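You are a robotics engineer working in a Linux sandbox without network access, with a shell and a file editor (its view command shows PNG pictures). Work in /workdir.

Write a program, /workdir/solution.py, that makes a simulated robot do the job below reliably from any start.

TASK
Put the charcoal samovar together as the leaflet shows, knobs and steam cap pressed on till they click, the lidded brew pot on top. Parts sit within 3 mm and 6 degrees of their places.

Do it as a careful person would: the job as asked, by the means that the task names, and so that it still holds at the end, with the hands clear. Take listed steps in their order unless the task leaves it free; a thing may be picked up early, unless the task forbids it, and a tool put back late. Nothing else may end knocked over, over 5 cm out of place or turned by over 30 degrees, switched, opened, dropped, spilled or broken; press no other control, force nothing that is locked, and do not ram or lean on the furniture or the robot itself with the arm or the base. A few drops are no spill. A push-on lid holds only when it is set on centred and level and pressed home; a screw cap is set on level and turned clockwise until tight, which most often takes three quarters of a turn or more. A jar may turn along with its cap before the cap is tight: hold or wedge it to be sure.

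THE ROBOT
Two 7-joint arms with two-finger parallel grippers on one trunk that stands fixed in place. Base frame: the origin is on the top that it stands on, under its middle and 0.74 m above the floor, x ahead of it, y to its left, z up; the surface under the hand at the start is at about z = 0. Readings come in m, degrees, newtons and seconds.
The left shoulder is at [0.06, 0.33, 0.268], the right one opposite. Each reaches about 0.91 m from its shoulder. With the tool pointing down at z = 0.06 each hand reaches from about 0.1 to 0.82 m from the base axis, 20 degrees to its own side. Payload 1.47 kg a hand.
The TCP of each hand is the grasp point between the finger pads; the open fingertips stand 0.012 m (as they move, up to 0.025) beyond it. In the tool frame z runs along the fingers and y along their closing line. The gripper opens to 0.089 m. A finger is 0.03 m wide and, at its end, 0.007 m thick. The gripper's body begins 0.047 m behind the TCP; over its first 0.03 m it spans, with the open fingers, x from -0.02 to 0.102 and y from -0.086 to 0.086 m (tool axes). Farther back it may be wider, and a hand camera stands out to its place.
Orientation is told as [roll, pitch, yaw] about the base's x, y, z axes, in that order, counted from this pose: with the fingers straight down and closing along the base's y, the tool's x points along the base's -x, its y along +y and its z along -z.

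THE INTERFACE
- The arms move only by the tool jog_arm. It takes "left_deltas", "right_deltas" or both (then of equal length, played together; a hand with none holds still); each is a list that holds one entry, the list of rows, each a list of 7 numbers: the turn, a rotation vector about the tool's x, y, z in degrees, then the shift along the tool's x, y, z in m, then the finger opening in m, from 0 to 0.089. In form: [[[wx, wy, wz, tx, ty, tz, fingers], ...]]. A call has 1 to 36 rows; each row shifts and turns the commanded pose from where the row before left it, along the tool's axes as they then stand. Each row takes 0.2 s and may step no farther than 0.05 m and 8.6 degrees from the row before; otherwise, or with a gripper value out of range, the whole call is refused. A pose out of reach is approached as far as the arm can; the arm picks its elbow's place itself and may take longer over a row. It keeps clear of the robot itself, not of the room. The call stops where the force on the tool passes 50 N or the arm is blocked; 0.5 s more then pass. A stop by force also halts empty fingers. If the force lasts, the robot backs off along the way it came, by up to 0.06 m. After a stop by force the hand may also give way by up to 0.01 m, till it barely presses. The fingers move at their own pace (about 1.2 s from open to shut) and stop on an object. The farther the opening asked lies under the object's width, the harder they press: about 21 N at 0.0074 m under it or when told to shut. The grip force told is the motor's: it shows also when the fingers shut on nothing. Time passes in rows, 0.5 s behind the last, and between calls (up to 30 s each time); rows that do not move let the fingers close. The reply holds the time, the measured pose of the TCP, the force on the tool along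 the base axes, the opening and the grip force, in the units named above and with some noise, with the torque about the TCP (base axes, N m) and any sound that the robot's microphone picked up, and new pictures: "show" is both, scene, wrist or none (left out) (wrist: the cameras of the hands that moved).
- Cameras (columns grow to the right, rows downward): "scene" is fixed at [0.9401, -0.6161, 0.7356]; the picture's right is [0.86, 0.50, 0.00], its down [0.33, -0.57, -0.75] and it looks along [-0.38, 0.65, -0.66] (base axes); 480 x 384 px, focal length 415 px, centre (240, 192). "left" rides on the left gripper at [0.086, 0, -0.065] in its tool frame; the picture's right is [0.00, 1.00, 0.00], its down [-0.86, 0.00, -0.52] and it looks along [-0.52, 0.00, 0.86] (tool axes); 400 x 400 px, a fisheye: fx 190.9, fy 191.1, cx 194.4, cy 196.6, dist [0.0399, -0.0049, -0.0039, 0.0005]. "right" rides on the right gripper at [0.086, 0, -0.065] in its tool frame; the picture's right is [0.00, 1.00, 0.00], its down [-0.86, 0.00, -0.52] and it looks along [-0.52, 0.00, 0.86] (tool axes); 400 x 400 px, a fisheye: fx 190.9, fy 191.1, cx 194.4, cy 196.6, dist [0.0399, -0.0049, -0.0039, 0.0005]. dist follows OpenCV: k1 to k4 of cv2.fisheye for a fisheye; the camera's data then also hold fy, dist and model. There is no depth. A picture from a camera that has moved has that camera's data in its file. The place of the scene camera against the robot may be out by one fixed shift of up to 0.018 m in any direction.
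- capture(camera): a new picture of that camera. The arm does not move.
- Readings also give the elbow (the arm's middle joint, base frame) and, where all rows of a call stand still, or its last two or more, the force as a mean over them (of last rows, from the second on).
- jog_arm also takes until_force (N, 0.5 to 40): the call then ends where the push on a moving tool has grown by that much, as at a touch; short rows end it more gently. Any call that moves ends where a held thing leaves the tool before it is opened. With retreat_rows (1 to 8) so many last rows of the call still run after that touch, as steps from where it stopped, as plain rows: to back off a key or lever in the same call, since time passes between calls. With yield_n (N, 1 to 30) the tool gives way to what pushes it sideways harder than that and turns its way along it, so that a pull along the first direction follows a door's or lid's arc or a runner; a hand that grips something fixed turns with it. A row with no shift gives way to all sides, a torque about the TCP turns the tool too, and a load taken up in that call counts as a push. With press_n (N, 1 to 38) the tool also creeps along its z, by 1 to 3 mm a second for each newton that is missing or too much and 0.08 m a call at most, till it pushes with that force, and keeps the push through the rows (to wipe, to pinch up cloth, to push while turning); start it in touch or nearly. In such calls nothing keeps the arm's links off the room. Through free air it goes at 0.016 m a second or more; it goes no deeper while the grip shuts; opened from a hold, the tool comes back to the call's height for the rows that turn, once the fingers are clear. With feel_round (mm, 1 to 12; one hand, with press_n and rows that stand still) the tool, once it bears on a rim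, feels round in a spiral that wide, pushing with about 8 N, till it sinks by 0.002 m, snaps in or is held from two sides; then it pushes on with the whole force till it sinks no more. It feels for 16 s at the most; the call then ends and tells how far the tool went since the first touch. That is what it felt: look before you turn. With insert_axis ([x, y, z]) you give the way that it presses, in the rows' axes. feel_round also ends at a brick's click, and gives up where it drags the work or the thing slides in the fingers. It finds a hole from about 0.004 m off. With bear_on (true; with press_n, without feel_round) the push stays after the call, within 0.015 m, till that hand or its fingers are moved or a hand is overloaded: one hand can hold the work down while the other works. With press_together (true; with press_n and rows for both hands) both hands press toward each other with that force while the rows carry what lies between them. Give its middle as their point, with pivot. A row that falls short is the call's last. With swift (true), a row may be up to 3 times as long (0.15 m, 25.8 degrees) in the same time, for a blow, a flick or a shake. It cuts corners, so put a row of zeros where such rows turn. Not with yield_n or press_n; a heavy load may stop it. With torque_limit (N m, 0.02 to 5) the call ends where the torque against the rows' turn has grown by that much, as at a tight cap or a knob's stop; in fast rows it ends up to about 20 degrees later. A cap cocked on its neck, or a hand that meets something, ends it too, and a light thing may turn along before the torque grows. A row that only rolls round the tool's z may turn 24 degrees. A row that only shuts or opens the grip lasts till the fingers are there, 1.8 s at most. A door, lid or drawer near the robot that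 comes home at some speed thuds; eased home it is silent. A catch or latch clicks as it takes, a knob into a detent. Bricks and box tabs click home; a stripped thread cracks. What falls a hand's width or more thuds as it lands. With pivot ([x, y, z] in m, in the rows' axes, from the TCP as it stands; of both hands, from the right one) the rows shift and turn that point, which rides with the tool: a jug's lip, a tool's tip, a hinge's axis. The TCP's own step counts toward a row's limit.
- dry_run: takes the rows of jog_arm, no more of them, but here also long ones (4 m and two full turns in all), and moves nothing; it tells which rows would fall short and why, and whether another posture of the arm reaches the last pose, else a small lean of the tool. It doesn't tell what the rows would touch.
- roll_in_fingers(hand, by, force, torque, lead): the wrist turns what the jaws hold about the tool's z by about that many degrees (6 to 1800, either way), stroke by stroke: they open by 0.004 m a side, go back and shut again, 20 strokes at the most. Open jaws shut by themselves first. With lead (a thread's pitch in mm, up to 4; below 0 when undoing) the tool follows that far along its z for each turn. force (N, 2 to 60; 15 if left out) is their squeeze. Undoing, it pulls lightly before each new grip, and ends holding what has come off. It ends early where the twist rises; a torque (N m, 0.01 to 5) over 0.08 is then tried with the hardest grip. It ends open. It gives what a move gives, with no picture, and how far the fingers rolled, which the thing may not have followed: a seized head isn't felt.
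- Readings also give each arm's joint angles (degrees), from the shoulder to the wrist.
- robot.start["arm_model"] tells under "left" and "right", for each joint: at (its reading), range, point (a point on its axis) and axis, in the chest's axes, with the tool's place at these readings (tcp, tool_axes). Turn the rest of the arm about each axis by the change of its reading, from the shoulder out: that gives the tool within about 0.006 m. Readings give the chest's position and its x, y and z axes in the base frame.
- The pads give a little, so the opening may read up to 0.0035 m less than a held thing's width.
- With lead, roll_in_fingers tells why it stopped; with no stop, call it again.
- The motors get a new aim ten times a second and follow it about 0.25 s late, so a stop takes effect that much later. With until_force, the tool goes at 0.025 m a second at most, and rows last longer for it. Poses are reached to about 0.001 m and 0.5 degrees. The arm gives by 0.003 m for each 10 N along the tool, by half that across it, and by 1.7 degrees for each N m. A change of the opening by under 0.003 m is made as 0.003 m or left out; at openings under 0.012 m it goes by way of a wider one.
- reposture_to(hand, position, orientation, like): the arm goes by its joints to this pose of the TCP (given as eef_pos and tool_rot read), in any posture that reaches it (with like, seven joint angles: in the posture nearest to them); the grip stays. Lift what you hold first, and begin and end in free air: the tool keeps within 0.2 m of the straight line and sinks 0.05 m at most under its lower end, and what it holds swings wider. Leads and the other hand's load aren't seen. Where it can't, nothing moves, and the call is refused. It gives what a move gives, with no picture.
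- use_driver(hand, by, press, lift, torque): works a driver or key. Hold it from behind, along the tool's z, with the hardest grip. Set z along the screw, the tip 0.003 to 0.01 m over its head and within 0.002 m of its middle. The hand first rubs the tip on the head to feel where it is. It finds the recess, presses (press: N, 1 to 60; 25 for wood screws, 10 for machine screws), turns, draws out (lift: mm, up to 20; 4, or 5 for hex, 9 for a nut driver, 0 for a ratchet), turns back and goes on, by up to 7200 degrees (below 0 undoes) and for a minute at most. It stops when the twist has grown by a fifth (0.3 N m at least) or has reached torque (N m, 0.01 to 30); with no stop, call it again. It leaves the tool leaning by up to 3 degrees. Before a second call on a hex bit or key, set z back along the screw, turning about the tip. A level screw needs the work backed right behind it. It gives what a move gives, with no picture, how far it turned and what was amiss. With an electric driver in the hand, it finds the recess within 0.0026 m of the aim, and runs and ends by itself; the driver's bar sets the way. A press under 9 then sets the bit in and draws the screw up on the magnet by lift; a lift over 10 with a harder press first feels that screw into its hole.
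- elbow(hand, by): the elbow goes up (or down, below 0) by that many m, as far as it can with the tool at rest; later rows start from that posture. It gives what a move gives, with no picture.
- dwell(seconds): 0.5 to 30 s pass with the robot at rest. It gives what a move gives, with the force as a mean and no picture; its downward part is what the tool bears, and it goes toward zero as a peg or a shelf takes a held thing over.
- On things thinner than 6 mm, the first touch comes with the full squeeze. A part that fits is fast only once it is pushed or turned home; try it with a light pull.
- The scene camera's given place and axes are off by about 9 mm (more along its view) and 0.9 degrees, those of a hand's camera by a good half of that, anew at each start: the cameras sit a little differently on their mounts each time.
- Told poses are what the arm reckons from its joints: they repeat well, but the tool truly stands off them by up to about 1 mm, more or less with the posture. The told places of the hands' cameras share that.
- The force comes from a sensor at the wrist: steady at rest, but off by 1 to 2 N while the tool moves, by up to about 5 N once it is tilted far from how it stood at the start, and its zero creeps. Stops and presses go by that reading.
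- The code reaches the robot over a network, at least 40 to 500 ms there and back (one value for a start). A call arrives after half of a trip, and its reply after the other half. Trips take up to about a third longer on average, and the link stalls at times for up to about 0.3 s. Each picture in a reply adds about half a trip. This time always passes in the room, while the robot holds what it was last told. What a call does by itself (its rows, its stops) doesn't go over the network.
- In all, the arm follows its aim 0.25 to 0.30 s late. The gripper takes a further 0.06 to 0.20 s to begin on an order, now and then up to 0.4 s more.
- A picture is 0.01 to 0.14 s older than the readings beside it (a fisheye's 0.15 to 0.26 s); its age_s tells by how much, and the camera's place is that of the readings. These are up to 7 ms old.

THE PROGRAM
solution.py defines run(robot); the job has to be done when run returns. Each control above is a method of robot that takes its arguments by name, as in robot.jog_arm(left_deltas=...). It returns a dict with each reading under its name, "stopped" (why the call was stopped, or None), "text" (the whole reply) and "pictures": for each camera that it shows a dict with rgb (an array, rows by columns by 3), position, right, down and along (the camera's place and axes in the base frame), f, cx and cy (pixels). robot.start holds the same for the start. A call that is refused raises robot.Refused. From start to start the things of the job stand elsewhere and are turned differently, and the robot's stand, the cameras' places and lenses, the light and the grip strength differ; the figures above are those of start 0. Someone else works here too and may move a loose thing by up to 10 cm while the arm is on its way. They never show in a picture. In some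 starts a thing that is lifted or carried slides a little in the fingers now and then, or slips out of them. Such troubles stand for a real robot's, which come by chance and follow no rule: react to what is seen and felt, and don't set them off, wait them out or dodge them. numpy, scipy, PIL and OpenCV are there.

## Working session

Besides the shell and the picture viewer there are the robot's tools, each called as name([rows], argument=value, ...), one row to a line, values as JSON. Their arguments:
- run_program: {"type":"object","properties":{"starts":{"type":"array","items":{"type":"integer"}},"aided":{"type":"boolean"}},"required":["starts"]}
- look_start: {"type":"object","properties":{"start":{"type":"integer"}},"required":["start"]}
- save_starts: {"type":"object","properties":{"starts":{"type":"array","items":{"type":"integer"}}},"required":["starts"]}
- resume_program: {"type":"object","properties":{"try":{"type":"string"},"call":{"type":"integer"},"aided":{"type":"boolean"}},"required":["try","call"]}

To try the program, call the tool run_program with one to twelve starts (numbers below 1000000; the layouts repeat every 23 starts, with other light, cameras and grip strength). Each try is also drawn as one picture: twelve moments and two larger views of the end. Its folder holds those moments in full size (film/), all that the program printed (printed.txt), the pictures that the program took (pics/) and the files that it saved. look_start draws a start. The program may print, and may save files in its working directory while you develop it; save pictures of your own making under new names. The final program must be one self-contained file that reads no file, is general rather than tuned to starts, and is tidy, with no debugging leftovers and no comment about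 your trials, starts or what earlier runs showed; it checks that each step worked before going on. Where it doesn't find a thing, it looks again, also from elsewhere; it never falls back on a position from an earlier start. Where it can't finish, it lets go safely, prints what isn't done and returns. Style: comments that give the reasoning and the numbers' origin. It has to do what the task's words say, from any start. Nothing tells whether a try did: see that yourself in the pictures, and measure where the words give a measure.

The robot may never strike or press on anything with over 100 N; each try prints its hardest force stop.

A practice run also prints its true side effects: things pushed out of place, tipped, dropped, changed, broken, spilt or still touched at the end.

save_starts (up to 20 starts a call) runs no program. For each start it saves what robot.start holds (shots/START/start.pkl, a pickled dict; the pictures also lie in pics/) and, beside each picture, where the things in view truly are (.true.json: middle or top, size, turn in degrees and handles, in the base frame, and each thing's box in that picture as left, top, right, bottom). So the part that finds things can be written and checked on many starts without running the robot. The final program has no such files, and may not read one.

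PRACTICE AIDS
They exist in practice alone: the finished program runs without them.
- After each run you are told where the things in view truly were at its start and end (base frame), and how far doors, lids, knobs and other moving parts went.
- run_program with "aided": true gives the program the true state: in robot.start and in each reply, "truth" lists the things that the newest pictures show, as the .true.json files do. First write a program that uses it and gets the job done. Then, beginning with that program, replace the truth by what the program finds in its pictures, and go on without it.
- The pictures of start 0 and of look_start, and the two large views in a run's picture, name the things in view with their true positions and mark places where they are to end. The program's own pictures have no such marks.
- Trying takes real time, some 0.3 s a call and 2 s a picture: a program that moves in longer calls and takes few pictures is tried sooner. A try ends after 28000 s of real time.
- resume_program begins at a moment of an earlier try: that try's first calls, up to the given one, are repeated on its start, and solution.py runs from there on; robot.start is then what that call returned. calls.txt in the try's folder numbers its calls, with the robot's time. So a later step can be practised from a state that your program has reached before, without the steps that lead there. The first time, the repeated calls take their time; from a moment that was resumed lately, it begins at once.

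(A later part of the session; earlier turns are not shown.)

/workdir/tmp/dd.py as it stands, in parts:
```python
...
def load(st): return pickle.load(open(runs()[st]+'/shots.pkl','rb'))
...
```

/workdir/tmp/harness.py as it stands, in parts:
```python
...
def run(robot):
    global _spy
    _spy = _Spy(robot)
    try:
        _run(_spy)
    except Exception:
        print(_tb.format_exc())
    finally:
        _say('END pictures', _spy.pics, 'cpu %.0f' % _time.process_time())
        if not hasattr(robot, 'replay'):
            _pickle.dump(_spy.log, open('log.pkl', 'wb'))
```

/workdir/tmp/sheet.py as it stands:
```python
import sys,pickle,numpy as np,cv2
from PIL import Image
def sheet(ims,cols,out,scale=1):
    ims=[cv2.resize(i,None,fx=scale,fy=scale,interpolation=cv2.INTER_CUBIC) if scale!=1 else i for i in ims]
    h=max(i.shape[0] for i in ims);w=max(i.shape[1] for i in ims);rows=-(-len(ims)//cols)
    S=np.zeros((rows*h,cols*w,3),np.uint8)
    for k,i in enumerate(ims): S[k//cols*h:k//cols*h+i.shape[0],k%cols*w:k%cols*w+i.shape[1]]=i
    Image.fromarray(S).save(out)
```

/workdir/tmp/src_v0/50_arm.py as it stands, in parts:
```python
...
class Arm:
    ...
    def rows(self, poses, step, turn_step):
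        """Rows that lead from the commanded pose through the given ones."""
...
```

View /workdir/runs/014_start11/film.png

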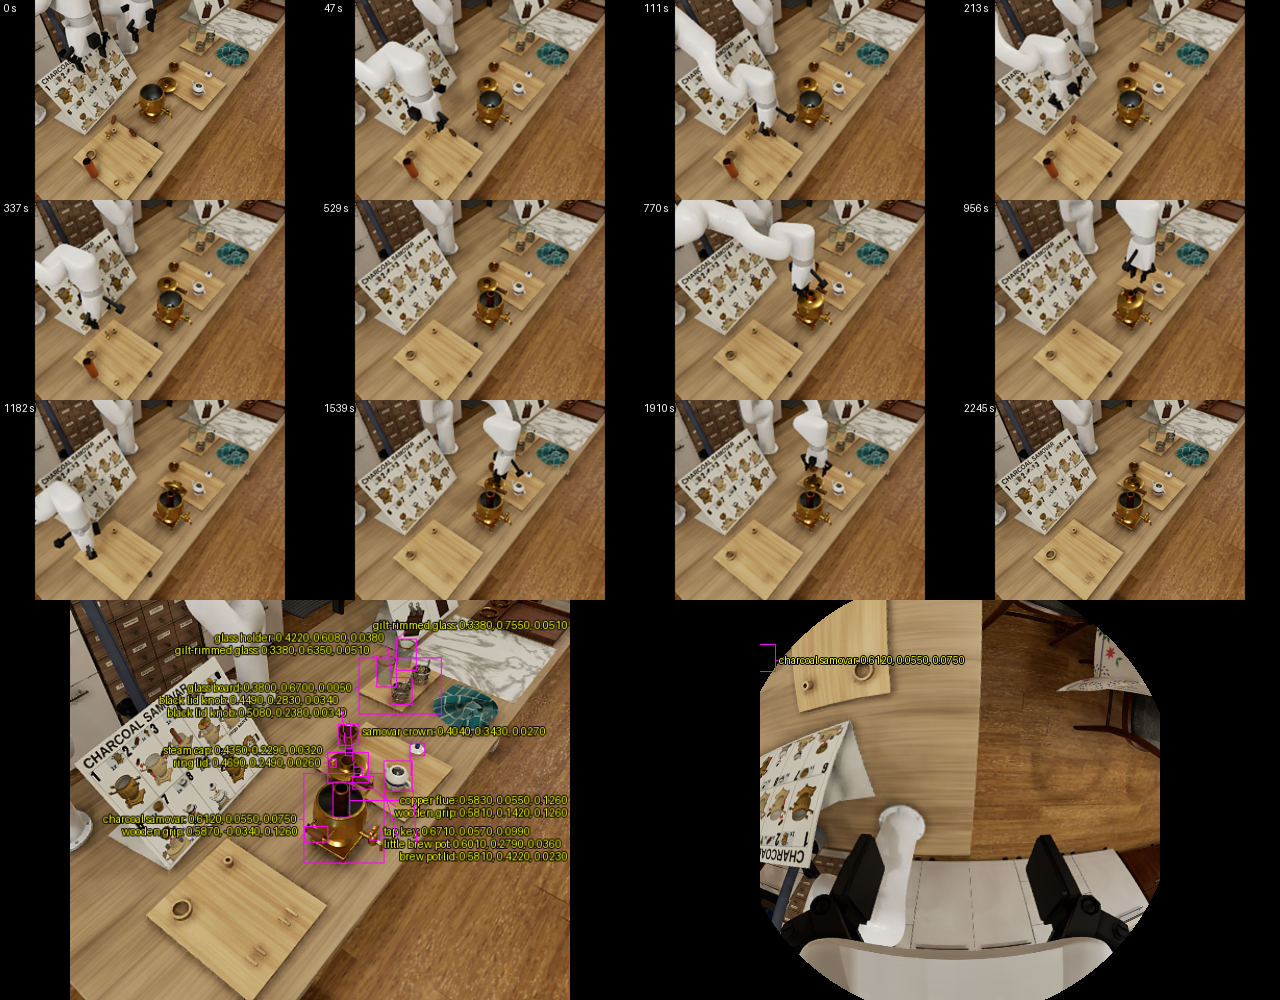

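```bash
cd /workdir && cat > tmp/lg.py <<'E'
from dv import *
import glob
def log_of(run): return pickle.load(open(glob.glob(f'/workdir/runs/{run}*')[0]+'/log.pkl','rb'))
def show(L,a,b):
    for n in range(a,b+1):
        name,args,r=L[n]
        if isinstance(r,str): print(n,name,'REFUSED',r); continue
        if name=='capture': print(n,'capture',args); continue
        h=args.get('hand') or ('left' if 'left_deltas' in args else 'right'); rows=np.array(args.get(h+'_deltas',[[[0]*7]])[0])
        print(n,name[:4],h[0],len(rows),rows[:,3:6].sum(0)*1e3,'op',round(rows[-1,6]*1e3),{k:v for k,v in args.items() if k in('until_force','press_n')},'t',round(r['t'],1),np.array(r[h+'_eef_pos'])*1e3,'F',np.array(r[h+'_ft_force']),'w',round(r[h+'_grip_width']*1e3,1),r.get('heard') or '',str(r['stopped'])[:150])
if __name__=='__main__':
    L=log_of(sys.argv[1]); 
    for a in sys.argv[2:]: show(L,*map(int,a.split('-'))); print()
E
./py tmp/lg.py 014 324-331 372-382 77-82 488-492; ./py -c "
from lg import *
L=log_of('014'); print(L[378][2]['text']); print(L[379][2]['text']);print(L[380][2]['text'])"
```

```text
Traceback (most recent call last):
  File "/workdir/tmp/lg.py", line 12, in <module>
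    L=log_of(sys.argv[1]);
  File "/workdir/tmp/lg.py", line 3, in log_of
    def log_of(run): return pickle.load(open(glob.glob(f'/workdir/runs/{run}*')[0]+'/log.pkl','rb'))
                                        ~~~~^^^^^^^^^^^^^^^^^^^^^^^^^^^^^^^^^^^^^^^^^^^^^^^^^^^^^^^
FileNotFoundError: [Errno 2] No such file or directory: '/workdir/runs/014_start11/log.pkl'
Traceback (most recent call last):
  File "<string>", line 3, in <module>
    L=log_of('014'); print(L[378][2]['text']); print(L[379][2]['text']);print(L[380][2]['text'])
  File "/workdir/tmp/lg.py", line 3, in log_of
    def log_of(run): return pickle.load(open(glob.glob(f'/workdir/runs/{run}*')[0]+'/log.pkl','rb'))
                                        ~~~~^^^^^^^^^^^^^^^^^^^^^^^^^^^^^^^^^^^^^^^^^^^^^^^^^^^^^^^
FileNotFoundError: [Errno 2] No such file or directory: '/workdir/runs/014_start11/log.pkl'
```

```bash
cd /workdir && sed -i "s/if not hasattr(robot, 'replay'):/if type(robot).__name__ != 'Replay':/" tmp/harness.py; ls runs/014_start11; sed -n '326,331p;374,383p' runs/014_start11/calls.txt | cut -c1-300; ls -l --time-style=full-iso runs/014_start11 runs/014_start11/pics | head -12; ls -l --time-style=full-iso solution.py
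```

```text
calls.txt
film
film.png
pics
printed.txt
solution.py
326 776.4 s jog_arm
327 779.2 s reposture_to
328 781.3 s jog_arm
329 784.5 s jog_arm
330 786.3 s jog_arm
331 788.2 s jog_arm
374 906.6 s jog_arm
375 907.9 s jog_arm
376 909.1 s jog_arm
377 912.3 s jog_arm
378 916.3 s jog_arm
379 922.4 s jog_arm
380 924.4 s jog_arm
381 927.5 s jog_arm
382 929.9 s jog_arm
383 932.6 s reposture_to
runs/014_start11:
total 1676
-rw-r--r-- 1 agent agent   16652 1970-01-01 00:00:00.000000000 +0000 calls.txt
drwxr-xr-x 2 agent agent    4096 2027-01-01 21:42:15.098219812 +0000 film
-rw-r--r-- 1 agent agent 1548741 1970-01-01 00:00:00.000000000 +0000 film.png
drwxr-xr-x 2 agent agent   12288 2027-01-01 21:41:13.231003406 +0000 pics
-rw-r--r-- 1 agent agent   15105 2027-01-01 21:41:23.666217932 +0000 printed.txt
-rw-r--r-- 1 agent agent  108140 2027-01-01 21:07:28.705875187 +0000 solution.py

runs/014_start11/pics:
total 40784
-rw-r--r-- 1 agent agent    272 1970-01-01 00:00:00.000000000 +0000 000_left.json
-rw-r--r-- 1 agent agent 108140 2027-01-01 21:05:59.055971690 +0000 solution.py
```

```bash
cd /workdir && ls && wc -l src/*.py && cat build.sh dev.sh
```

```text
__pycache__
build.sh
dev.py
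dev.sh
dv.py
ex.py
mb.py
pics
py
runs
shots
sol.py
solution.py
src
start0
tmp
vis.py
   256 src/10_geometry.py
    65 src/20_hand.py
   139 src/30_things.py
   316 src/40_sight.py
   210 src/45_find.py
   174 src/50_arm.py
   124 src/55_scene.py
   271 src/60_plan.py
   398 src/70_job.py
  1953 total
#!/bin/bash
cd /workdir; python3 - <<'P'
import glob
open('sol.py','w').write('\n\n'.join(open(f).read().rstrip('\n')+'\n' for f in sorted(glob.glob('src/*.py'))))
P
#!/bin/bash
cd /workdir; ./build.sh; cat sol.py tmp/harness.py > solution.py
```

```bash
cd /workdir && cat src/70_job.py
```

```text
# ---------------------------------------------------------------- the job

# The leaflet's steps in their order. Each part has its place on a base (mm, in the base's frame), is free of the
# others when entry mm above it, and finds its way in from about play mm off.
Step = namedtuple('Step', 'kind base place entry play')
STEPS = [Step(kind, base, Pose(np.array(at) * MM, turn(X * 90 * (kind is GRIP))), entry * MM, play * MM)
         for kind, base, at, entry, play in [
             (GRIP, SAMOVAR, (88, 0, 125.6), 13, 2), (GRIP, SAMOVAR, (-88, 0, 125.6), 13, 2),
             (KEY, SAMOVAR, (0, -88, 72.5), 18, 2.5), (FLUE, SAMOVAR, (0, 0, 66.4), 15, 3), (LID, SAMOVAR, (0, 0, 143), 43, 3),
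             (CAP, LID, (0, 40, 13.5), 8, 1.5), (KNOB, LID, (40, 0, 14), 7.5, 1.5), (KNOB, LID, (-40, 0, 14), 7.5, 1.5),
             (CROWN, LID, (0, 0, 32), 11, 2.5), (POT, CROWN, (0, 0, 24), 10, 2.5), (POT_LID, POT, (0, 0, 45), 7, 2)]]
SEARCH_ORDER = LID, FLUE, POT, CROWN, POT_LID, KEY, GRIP, KNOB, CAP  # large and plain ones first

SEEN = 0.35  # a thing that is there has about 0.6 of its edges borne out, one that is not about 0.2
TOUCH = 3    # N, just over the noise of the force reading while the tool moves
BUMP = 7     # N, on ways that should be free


class Job:
    """Finds the things, and takes the steps one by one, each till it is seen or felt to have worked."""

    def __init__(self, robot):
        self.link, self.scene = Link(robot), Scene()
        self.arms = [Arm(self.link, name) for name in ('left', 'right')]
        self.surveys, self.silent = 0, []

    def seat_of(self, step):
        base = next(thing for thing in [self.scene.samovar] + self.scene.placed if thing.kind is step.base)
        return base.pose @ step.place

    # ------------------------------------------------------------ getting about

    def go(self, arm, goal, opening):
        up, down, joints = plan_route(self.scene, arm, goal, opening)
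        arm.creep(up, 0.03, 2 * BUMP)
        if not arm.load:
            arm.set_opening(opening)
        arm.swing_to(down, joints)
        arm.creep(goal, 0.01, BUMP)

    def park(self, arms):
        for arm in arms:
            if not arm.parked:
                self.go(arm, arm.berth, WIDE)

    def travel(self, arm, goal, opening=WIDE):
        """Only one arm is over the table at a time."""
        self.park([other for other in self.arms if other is not arm])
        self.go(arm, goal, opening)

    # ------------------------------------------------------------ looking

    def look_at(self, target, distance, count, elevations, subject=None, arms=None):
        """Pictures of the target from several sides, by an empty hand: best the one that is out, else the nearer."""
        arms = sorted((arm for arm in arms or self.arms if not arm.load),
                      key=lambda arm: np.linalg.norm(arm.chain.shoulder - target) + 0.1 * arm.parked)
        for arm in arms:
            poses = viewpoints(self.scene, arm, target, distance, count, elevations, subject)
            if len(poses) >= (2 if arm is arms[-1] else count):
                views = []
                for pose in poses:
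                    self.travel(arm, pose)
                    views.append(arm.look())
                return views
        raise Trouble('no hand finds room to look from')

    def survey(self, arm):
        """Pictures of that arm's half of the table; each survey is taken from other places."""
        self.surveys += 1
        shift = 0.06 * heading(110 * self.surveys) * (self.surveys > 2)
        return self.look_at(np.array([0.52, arm.chain.side * 0.27, 0]) + shift, 0.325, 6, (63, 75), arms=[arm])

    def calibrate(self, arm):
        """Finds the samovar and corrects the mount of that hand's camera on it. Gives a survey by that hand."""
        for _ in range(3):
            arm.camera.mount = Pose()
            wide = self.survey(arm)
            body = find_standing(BODY, [Evidence(view, []) for view in wide], (0.3, -0.3), (0.8, 0.3), 0.02, [0])
            self.scene.samovar = self.scene.samovar or Thing(SAMOVAR, body.pose)
            self.scene.move_samovar(Pose(body.pose.p, self.scene.samovar.pose.R))
            near = self.look_at(body.pose.p + 0.11 * Z, 0.2, 5, (50, 75), self.scene.samovar, [arm])
            samovar = find_samovar(SAMOVAR, near, [], body.pose.p, calibrate=True)
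            samovar = fit(samovar, near + wide, [], level(0.003, 2), (4, 3, 2, 2, 1.5, 1.5), calibrate=True)
            if min(support(samovar, [view], [])[0] for view in near) > SEEN and self.bears_out(samovar, near, []) > 0.45:
                self.scene.move_samovar(samovar.pose)
                return wide
        raise Trouble('the samovar is not found')

    def take_bearings(self):
        scene = self.scene
        views = [view for arm in self.arms for view in self.calibrate(arm)]
        evidence = [Evidence(view, scene.things()) for view in views]
        scene.leaflet = find_leaflet(evidence, scene.things())
        for e in evidence:
            e.explain(scene.leaflet)
        scene.boards = find_boards(evidence, scene.things())
        scene.fixtures = find_fixtures(scene.boards, views, scene.things())
        self.find_parts(evidence)

    def find_parts(self, evidence):
        """Looks for all parts that are not on the samovar yet."""
        scene = self.scene
        scene.loose = []
        for step in sorted(STEPS[len(scene.placed):], key=lambda step: SEARCH_ORDER.index(step.kind)):
            if part := find_part(step.kind, evidence, scene.things(), scene.ground, []):
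                scene.loose.append(part)
                for e in evidence:
                    e.explain(part)

    @staticmethod
    def bears_out(samovar, views, others):
        """The support for the samovar's place and, by its fittings, for its turn; 1 if too little of it shows."""
        parts = (samovar, others), (Thing(FITTINGS, samovar.pose), others + [samovar])
        shares = [support(thing, views, hiders) for thing, hiders in parts]
        return min([1] + [share for share, length in shares if length > 150])

    def track_samovar(self, views, others):
        """Follows small shifts of the samovar, which slides at a light push. Tells if it is still there."""
        samovar = fit(self.scene.assembly, views, others, level(0.003, 2), (6, 4, 3, 2, 1.5))
        if self.bears_out(samovar, views, others) < SEEN:
            return False
        self.scene.move_samovar(samovar.pose)
        return True

    def refind_samovar(self):
        scene = self.scene
        for distance in (0.28, 0.34):
            views = self.look_at(scene.samovar.pose.p + Z * scene.top / 2, distance, 3, (58, 70), scene.samovar)
            others = scene.things(scene.samovar, *scene.placed)
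            samovar = find_samovar(scene.whole, views, others, scene.samovar.pose.p)
            if self.bears_out(samovar, views, others) > SEEN:
                return scene.move_samovar(samovar.pose)
        raise Trouble('the samovar is not found again')

    def seek(self, kind, near, views, ruled_out):
        """A part of that kind that is not known yet: in these views, else on a new survey of the table."""
        scene = self.scene
        for arm in [None] + sorted(self.arms, key=lambda arm: np.linalg.norm(arm.chain.shoulder - near)):
            views = views + self.survey(arm) if arm else views
            evidence = [Evidence(view, scene.things()) for view in views]
            if views and (part := find_part(kind, evidence, scene.things(), scene.ground, ruled_out)):
                scene.loose.append(part)
                return part
        raise Trouble(f'the {kind.name} is not found')

    def locate(self, kind, near):
        """The loose part of that kind which is nearest to a place, as close pictures show it."""
        scene, ruled_out = self.scene, []
        known = [part for part in scene.loose if part.kind is kind]
        part = min(known, key=lambda p: np.linalg.norm(p.middle - near)) if known else self.seek(kind, near, [], [])
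        for _ in range(4):
            views = self.look_at(part.middle, 0.13 + kind.radius, 3, (58, 45, 72), part)
            if self.bears_out(scene.assembly, views, scene.things(scene.samovar, *scene.placed)) < 0.7 * SEEN:
                self.refind_samovar()
            found, value = examine(part, views, scene.things(part), scene.ground)
            if value > SEEN:
                part.pose = found.pose
                return part
            scene.loose.remove(part)
            ruled_out.append(part.middle)
            part = self.seek(kind, part.middle, views, ruled_out)
        raise Trouble(f'the {kind.name} is not where it seemed to be')

    def check_load(self, arm, view):
        held, share = find_load(arm.held, view, self.scene.things())
        if share > 0.7 * SEEN:
            arm.load = Thing(held.kind, view.tool.inv @ held.pose)

    # ------------------------------------------------------------ taking and putting

    def take(self, part, plan):
        arm, grasp, others = plan.arm, plan.grasp, self.scene.things(part)
        tool = part.pose @ grasp.pose
        self.travel(arm, tool.shifted(-HOVER * tool.axis), plan.opening)
        view = arm.look()
        seen = fit(part, [view], others, level(0.0015, 2), (3, 2, 1.5))
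        share, length = support(seen, [view], others)
        if length > 20 and share < 0.7 * SEEN:
            raise Trouble(f'the {part.kind.name} has moved')
        part.pose = seen.pose
        tool = part.pose @ grasp.pose
        arm.settle(tool.shifted(-HOVER * tool.axis))
        try:
            arm.creep(tool, 0.004, 5)
            arm.settle(tool)
            arm.set_opening(0)
            if abs(arm.width - grasp.width) > 0.0035:
                raise Trouble(f'the fingers did not close on the {part.kind.name} as they should')
        except Trouble:
            arm.let_go(plan.opening)
            raise
        # The pads have drawn the part to their middle; across them it is where it lay.
        load = grasp.pose.inv.shifted((tool.p - arm.pose.p) @ tool.R * (1, 0, 1))
        arm.load, arm.load_width = Thing(part.kind, load), arm.width
        self.scene.loose.remove(part)
        arm.move(arm.pose.shifted(Z * LIFT), 0.008)

    def release(self, arm, opening):
        part = arm.held
        self.scene.loose.append(part)
        arm.let_go(opening)
        return part

    @staticmethod
    def aim(arm, destination, now=None):
        """The tool's pose and the opening for putting the load there, as it now sits in the fingers."""
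        placing = destination.best(arm, arm.grasp, now=now)
        if not placing:
            raise Trouble(f'the {arm.load.kind.name} cannot be put down the way it is held')
        return placing.pose @ arm.grasp.pose, placing.opening

    def put_aside(self, arm, destination):
        tool, _ = self.aim(arm, destination)
        self.travel(arm, tool.shifted(Z * (destination.rise + 0.01)))
        self.check_load(arm, arm.look())
        tool, opening = self.aim(arm, destination, arm.pose)
        arm.settle(tool.shifted(Z * destination.rise))
        arm.move(tool.shifted(-Z * 0.008), 0.002, TOUCH)
        self.release(arm, opening)

    def line_up(self, arm, step):
        """Brings the load close over its seat, guided by pictures that show both. Gives the aim."""
        scene, tool = self.scene, None

        def aim(now):
            destination = onto(scene, arm.load, self.seat_of(step))
            return *self.aim(arm, destination, now), destination.rise

        for _ in range(4):
            tool, _, rise = aim(tool)
            self.travel(arm, tool.shifted(Z * rise))
            view = arm.look()
            self.check_load(arm, view)
            if not self.track_samovar([view], [arm.held]):
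                self.refind_samovar()
                continue
            tool = aim(tool)[0]
            arm.creep(tool.shifted(Z * rise), 0.01, BUMP)
            arm.creep(tool.shifted(Z * (step.entry + 0.006)), 0.004, TOUCH + 1)
            view = arm.look()
            self.check_load(arm, view)
            if self.track_samovar([view], [arm.held]):
                return aim(tool)[:2]
        raise Trouble(f'the {step.kind.name} could not be lined up')

    @staticmethod
    def feel_in(arm, tool, step):
        """Lowers the load till it is home, with the tool at that pose. Where it lands on a rim, it hops round
        the aim: feeling sideways would drag the samovar along. 8 N is the most that does not slide a part."""
        for hop in [0 * X] + [ring * step.play * heading(yaw + 30 * ring) for ring in (1, 2) for yaw in range(0, 360, 60)]:
            over = tool.shifted(hop + Z * (step.entry + 0.004))
            if hop.any():
                arm.move(Pose(at_height(arm.pose.p, over.p[2]), over.R), 0.005)
            arm.settle(over)
            for force in (TOUCH, 8):
                if not arm.move(tool.shifted(hop - Z * 0.005), 0.002, force):
                    raise Trouble(f'the {step.kind.name} met no seat')
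                gap = arm.pose.p[2] - tool.p[2]
                if gap < 0.0025:
                    return
                if gap > step.entry - 0.003:
                    break
        raise Trouble(f'the {step.kind.name} does not go in')

    def sits(self, part, step):
        """The task allows 3 mm and 6 degrees; the rest is for the error of the measurement."""
        shift, tilt = difference(part, self.seat_of(step))
        return shift < 0.0025 and tilt < 4.5

    def confirm(self, part, step):
        scene, kind = self.scene, step.kind
        views = self.look_at(part.middle, 0.13 + kind.radius, 2 + (kind is LID), (45, 58, 35), part)
        if not self.track_samovar(views, [part]):
            self.refind_samovar()
        others = scene.things(part)
        found = fit(Thing(kind, self.seat_of(step)), views, others, loose(0.002, 3), (5, 4, 3, 2, 1.5))
        if kind is LID:
            found = fit(with_pins_found(found, views, others), views, others, loose(0.001, 2), (2, 1.5))
        if support(found, views, others)[0] < SEEN or not self.sits(found, step):
            raise Trouble(f'the {kind.name} does not sit right')
        part.pose = found.pose

    def press(self, part, step, clicks):
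        """A part slides in the fingers long before it clicks, so it is pressed with the shut fingertips, harder and
        harder up to the 35 N that such a fit may take. clicks is the count from before the part was set on."""
        part.pose = self.seat_of(step)
        arm, tool = plan_press(self.scene, self.arms, part)
        self.travel(arm, tool.shifted(Z * 0.02), 0)
        arm.settle(tool.shifted(Z * 0.02))
        try:
            if not arm.move(tool.shifted(-Z * 0.005), 0.002, TOUCH) or abs(arm.pose.p[2] - tool.p[2]) > 0.003:
                raise Trouble(f'the {part.kind.name} is not felt on its seat')
            for force in (15, 28, 40, 40):
                if self.link.clicks == clicks:
                    arm.move(tool.shifted(-Z * 0.025), 0.001, force)
        finally:
            arm.move(tool.shifted(Z * 0.02), 0.005)
        if self.link.clicks == clicks:
            self.silent.append(part.kind.name)

    # ------------------------------------------------------------ one step

    def best_move(self, part, seat, attempt):
        """The plan that takes the part to its seat, or to where it is better to take, and that resting place.
        A detour that does not right the part must save more with every attempt."""
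        best, least = None, np.inf
        ready = part.kind in (GRIP, KEY) or not part.tipped
        if plan := ready and plan_move(self.scene, self.arms, part, onto(self.scene, part, seat)):
            best, least = (plan, None), plan.cost
        for rest, rights_it in resting_places(self.scene, self.arms, part, seat.p) if least > 1.8 else ():
            surcharge = 0.5 if rights_it else 1.8 + attempt
            if plan := plan_move(self.scene, self.arms, part, rest, least - surcharge):
                best, least = (plan, rest), plan.cost + surcharge
        return best

    def choose(self, part, step, attempt):
        """What to move, how, and where to unless it is the seat: the part, or else a neighbour that is in the way."""
        scene, seat = self.scene, self.seat_of(step)
        if move := self.best_move(part, seat, attempt):
            return part, *move
        for other in [other for other in scene.loose if other is not part and span(other.middle, part.middle) < 0.13]:
            scene.loose.remove(other)
            in_the_way = self.best_move(part, seat, attempt)
            scene.loose.append(other)
            if in_the_way:
                other = self.locate(other.kind, other.middle)
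                for rest, _ in resting_places(scene, self.arms, other, seat.p):
                    if plan := plan_move(scene, self.arms, other, rest):
                        return other, plan, rest
        raise Trouble(f'no hand can get at the {part.kind.name}')

    def advance(self, step, attempt):
        """Moves one part; tells if that finished the step."""
        clicks = self.link.clicks
        part = self.locate(step.kind, self.seat_of(step).p)
        if not self.sits(part, step):
            part, plan, destination = self.choose(part, step, attempt)
            self.take(part, plan)
            if destination:
                self.put_aside(plan.arm, destination)
                return False
            tool, opening = self.line_up(plan.arm, step)
            self.feel_in(plan.arm, tool, step)
            part = self.release(plan.arm, opening)
            if step.kind not in (CAP, KNOB):
                self.confirm(part, step)
        if step.kind in (CAP, KNOB):
            self.press(part, step, clicks)
        # A seated part is level at its seat's height; its place and turn count as they were seen.
        seat = self.seat_of(step)
        yaw = (bearing(seat.R.T @ part.pose.R[:, 0]) + 90) % 180 - 90 if step.kind.period else 0
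        part.pose = Pose(at_height(part.middle, seat.p[2]), turn(Z * yaw) @ seat.R)
        self.scene.loose.remove(part)
        self.scene.set_placed(self.scene.placed + [part])
        return True

    def free_hands(self):
        """A part that was lost is looked for under the hand; one that is still held is put down."""
        scene = self.scene
        for arm in self.arms:
            if arm.load and not arm.gripping:
                part = arm.held
                scene.loose.append(Thing(part.kind, part.pose.shifted(-Z * (part.cloud[:, 2] - scene.ground(part.cloud)).min())))
                arm.load = None
            if arm.load:
                for destination, _ in resting_places(scene, [arm], arm.held, scene.samovar.pose.p):
                    if destination.best(arm, arm.grasp):
                        self.put_aside(arm, destination)
                        break
                else:
                    raise Trouble(f'there is no place to put the {arm.load.kind.name} down')

    def do(self, step):
        for attempt in range(10):
            try:
                self.free_hands()
                if self.advance(step, attempt):
                    return
            except Trouble as trouble:
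                print(f'Trying again: {trouble}.')
        raise Trouble(f'the {step.kind.name} could not be put in its place')


def run(robot):
    job = Job(robot)
    try:
        job.take_bearings()
        for step in STEPS:
            job.do(step)
    except Trouble as trouble:
        print(f'Giving up: {trouble}. Not in place:', ', '.join(step.kind.name for step in STEPS[len(job.scene.placed):]))
    if job.silent:
        print('Pressed without a click:', ', '.join(job.silent))
    try:
        job.free_hands()
        job.park(job.arms)
    except Trouble as trouble:
        print(f'The hands are not clear: {trouble}.')
```

```bash
cd /workdir && cat src/50_arm.py
```

```text
# ---------------------------------------------------------------- the arms

DOWN = np.diag([-1.0, 1.0, -1.0])  # the tool's axes at roll = pitch = yaw = 0


class Trouble(Exception):
    """A step did not go as it should."""


class Chain:
    """Kinematics of one arm, from the joint axes that the robot tells."""

    def __init__(self, model, chest):
        self.at = np.array(model['at'])
        self.points = chest(model['point'])
        self.axes = unit(np.array(model['axis'])) @ chest.R.T
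        u, _, vt = np.linalg.svd(np.array(model['tool_axes']).T)
        self.tool = chest @ Pose(model['tcp'], u @ vt)
        self.shoulder = self.points[0]
        self.side = np.sign(self.shoulder[1])

    def forward(self, joints):
        """The tool's pose, and a point and the direction of each joint axis."""
        R, p, points, axes = np.eye(3), np.zeros(3), [], []
        for point, axis, change in zip(self.points, self.axes, joints - self.at):
            points.append(R @ point + p)
            axes.append(R @ axis)
            R = R @ turn(axis * change)
            p = points[-1] - R @ point
        return Pose(p, R) @ self.tool, np.array(points), np.array(axes)

    def solve(self, pose):
        """Joint angles for the pose with the elbow straight up (third joint at 0), or None."""
        wrist = pose.p - 0.247 * pose.axis - self.shoulder
        if np.linalg.norm(wrist) > 0.72:  # the links from the shoulder to the wrist, laid end to end
            return None
        yaw = bearing((swing(pose.axis, -Z) @ pose.R @ DOWN)[:, 0])
        joints = np.array([-self.side * bearing(wrist), 20, 0, 100, 0, 60,
                           self.side * ((yaw - bearing(wrist)) % 360 - 180)])
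        used = [0, 1, 3, 4, 5, 6]
        for _ in range(12):
            tool, points, axes = self.forward(joints)
            error = np.concatenate([pose.p - tool.p, 0.3 * cv2.Rodrigues(pose.R @ tool.R.T)[0].ravel()])
            if np.linalg.norm(error) < 0.0005:
                joints[6] = (joints[6] + 180) % 360 - 180
                return joints
            slope = np.hstack([np.cross(axes, tool.p - points), 0.3 * axes])[used]
            step = np.degrees(np.linalg.solve(slope @ slope.T + 2e-5 * np.eye(6), slope @ error))
            joints[used] += step * min(1, 25 / np.abs(step).max())
        return None


class Link:
    """The robot, its newest readings and the number of clicks that it has heard."""

    def __init__(self, robot):
        self.robot, self.reading, self.clicks = robot, robot.start, 0

    def call(self, tool, **arguments):
        """Tells why the call was stopped, or None."""
        try:
            self.reading = getattr(self.robot, tool)(**arguments)
        except self.robot.Refused as refusal:
            raise Trouble(f'{tool} was refused: {refusal}') from refusal
        self.clicks += any(sound in str(self.reading.get('heard')) for sound in ('snap', 'click'))
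        return self.reading['stopped']


class Arm:
    """One hand, its camera and the moves that it can make. load is the held part, in the tool frame."""

    def __init__(self, link, name):
        self.link, self.name, self.camera = link, name, Camera()
        start = link.reading
        self.chain = Chain(start['arm_model'][name], Pose(start['chest position'], np.array(start['chest axes']).T))
        self.opening, self.load, self.load_width = WIDE, None, 0
        self.berth = Pose([0.3, self.chain.side * 0.47, 0.33], turn(Z * 180) @ DOWN)  # beside the leaflet, out of the way

    def read(self, key):
        return np.array(self.link.reading[f'{self.name}_{key}'])

    @property
    def pose(self):
        R = Rotation.from_euler('xyz', self.read('tool_rot'), degrees=True).as_matrix()
        return Pose(self.read('eef_pos'), R @ DOWN)

    @property
    def width(self):
        return float(self.read('grip_width'))

    @property
    def gripping(self):
        """The pads give by up to 3.5 mm; fingers that have closed farther have lost the part."""
        return self.width > self.load_width - 0.0035

    @property
    def parked(self):
        return np.linalg.norm(self.pose.p - self.berth.p) < 0.02

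    @property
    def held(self):
        """The load in the base frame."""
        return Thing(self.load.kind, self.pose @ self.load.pose)

    @property
    def grasp(self):
        return Grasp(self.load.pose.inv, round(self.load_width, 4), 0)

    def look(self):
        picture = self.link.robot.capture(camera=self.name)['pictures'][self.name]
        return View(picture, self.camera, self.pose, self.width)

    def jog(self, steps, **options):
        """Play rows of turn and shift with the present opening; tells why they were stopped, or None."""
        rows = [[*map(float, step), float(self.opening)] for step in steps]
        return self.link.call('jog_arm', **{f'{self.name}_deltas': [rows]}, **options)

    def set_opening(self, opening):
        """A row that only moves the fingers lasts till they are there."""
        if opening != self.opening:
            self.opening = opening
            self.jog([np.zeros(6)])

    def check(self, stopped, goal):
        """A move must end at its goal with the load in the hand; one that is out of reach ends without a word."""
        if self.load and not self.gripping:
            raise Trouble(f'the {self.load.kind.name} slipped out of the fingers')
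        if stopped:
            raise Trouble(f'the {self.name} arm was stopped: {stopped}')
        if goal and np.linalg.norm(self.pose.p - goal.p) > 0.005:
            raise Trouble(f'the {self.name} arm fell short')

    def move(self, goal, step=0.03, touch=None):
        """Go straight to the goal, a step (m) a row. With touch, stop at that force (N), and tell if it came."""
        start = self.pose
        twist, shift = turn_of(start.R.T @ goal.R), goal.p - start.p
        n = int(max(np.linalg.norm(shift) / step, np.linalg.norm(twist) / 5)) + 1
        steps = [np.r_[twist / n, shift / n @ start.R @ turn(twist * k / n)] for k in range(n)] + [np.zeros(6)]
        for first in range(0, n, 35):
            stopped = self.jog(steps[first:first + 35 + (first + 35 >= n)], **{'until_force': touch} if touch else {})
            touched = bool(touch and stopped and 'as was asked' in stopped)
            self.check(not touched and stopped, not touched and first + 35 >= n and goal)
            if touched:
                return True
        return False

    def off(self, goal):
        """How far the tool is from the goal, in mm or degrees, whichever is more."""
        return max(np.linalg.norm(self.pose.p - goal.p) / MM, np.linalg.norm(turn_of(self.pose.R.T @ goal.R)))

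    def creep(self, goal, step, force):
        """Go a way that should be free, and back off if it is not."""
        start = self.pose
        if self.off(goal) > 1.5 and self.move(goal, step, force):
            self.move(self.pose.shifted(0.01 * unit(start.p - goal.p)))
            raise Trouble(f'the {self.name} hand met something on its way')

    def settle(self, goal):
        """A move ends up to 1.7 mm off; a second and third bring the tool within half a millimetre."""
        for _ in range(3):
            if self.off(goal) > 0.4:
                self.move(goal, 0.01)

    def let_go(self, opening):
        """Open, and draw back along the fingers."""
        self.load = None
        self.set_opening(opening)
        self.move(self.pose.shifted(-HOVER * self.pose.axis), 0.008)

    def swing_to(self, goal, joints):
        """Go by the joints. Unlike a jog, which lets the elbow wander sideways, this keeps it up."""
        orientation = Rotation.from_matrix(goal.R @ DOWN).as_euler('xyz', degrees=True)
        self.check(self.link.call('reposture_to', hand=self.name, position=goal.p.tolist(),
                                  orientation=orientation.tolist(), like=joints.tolist()), goal)
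```

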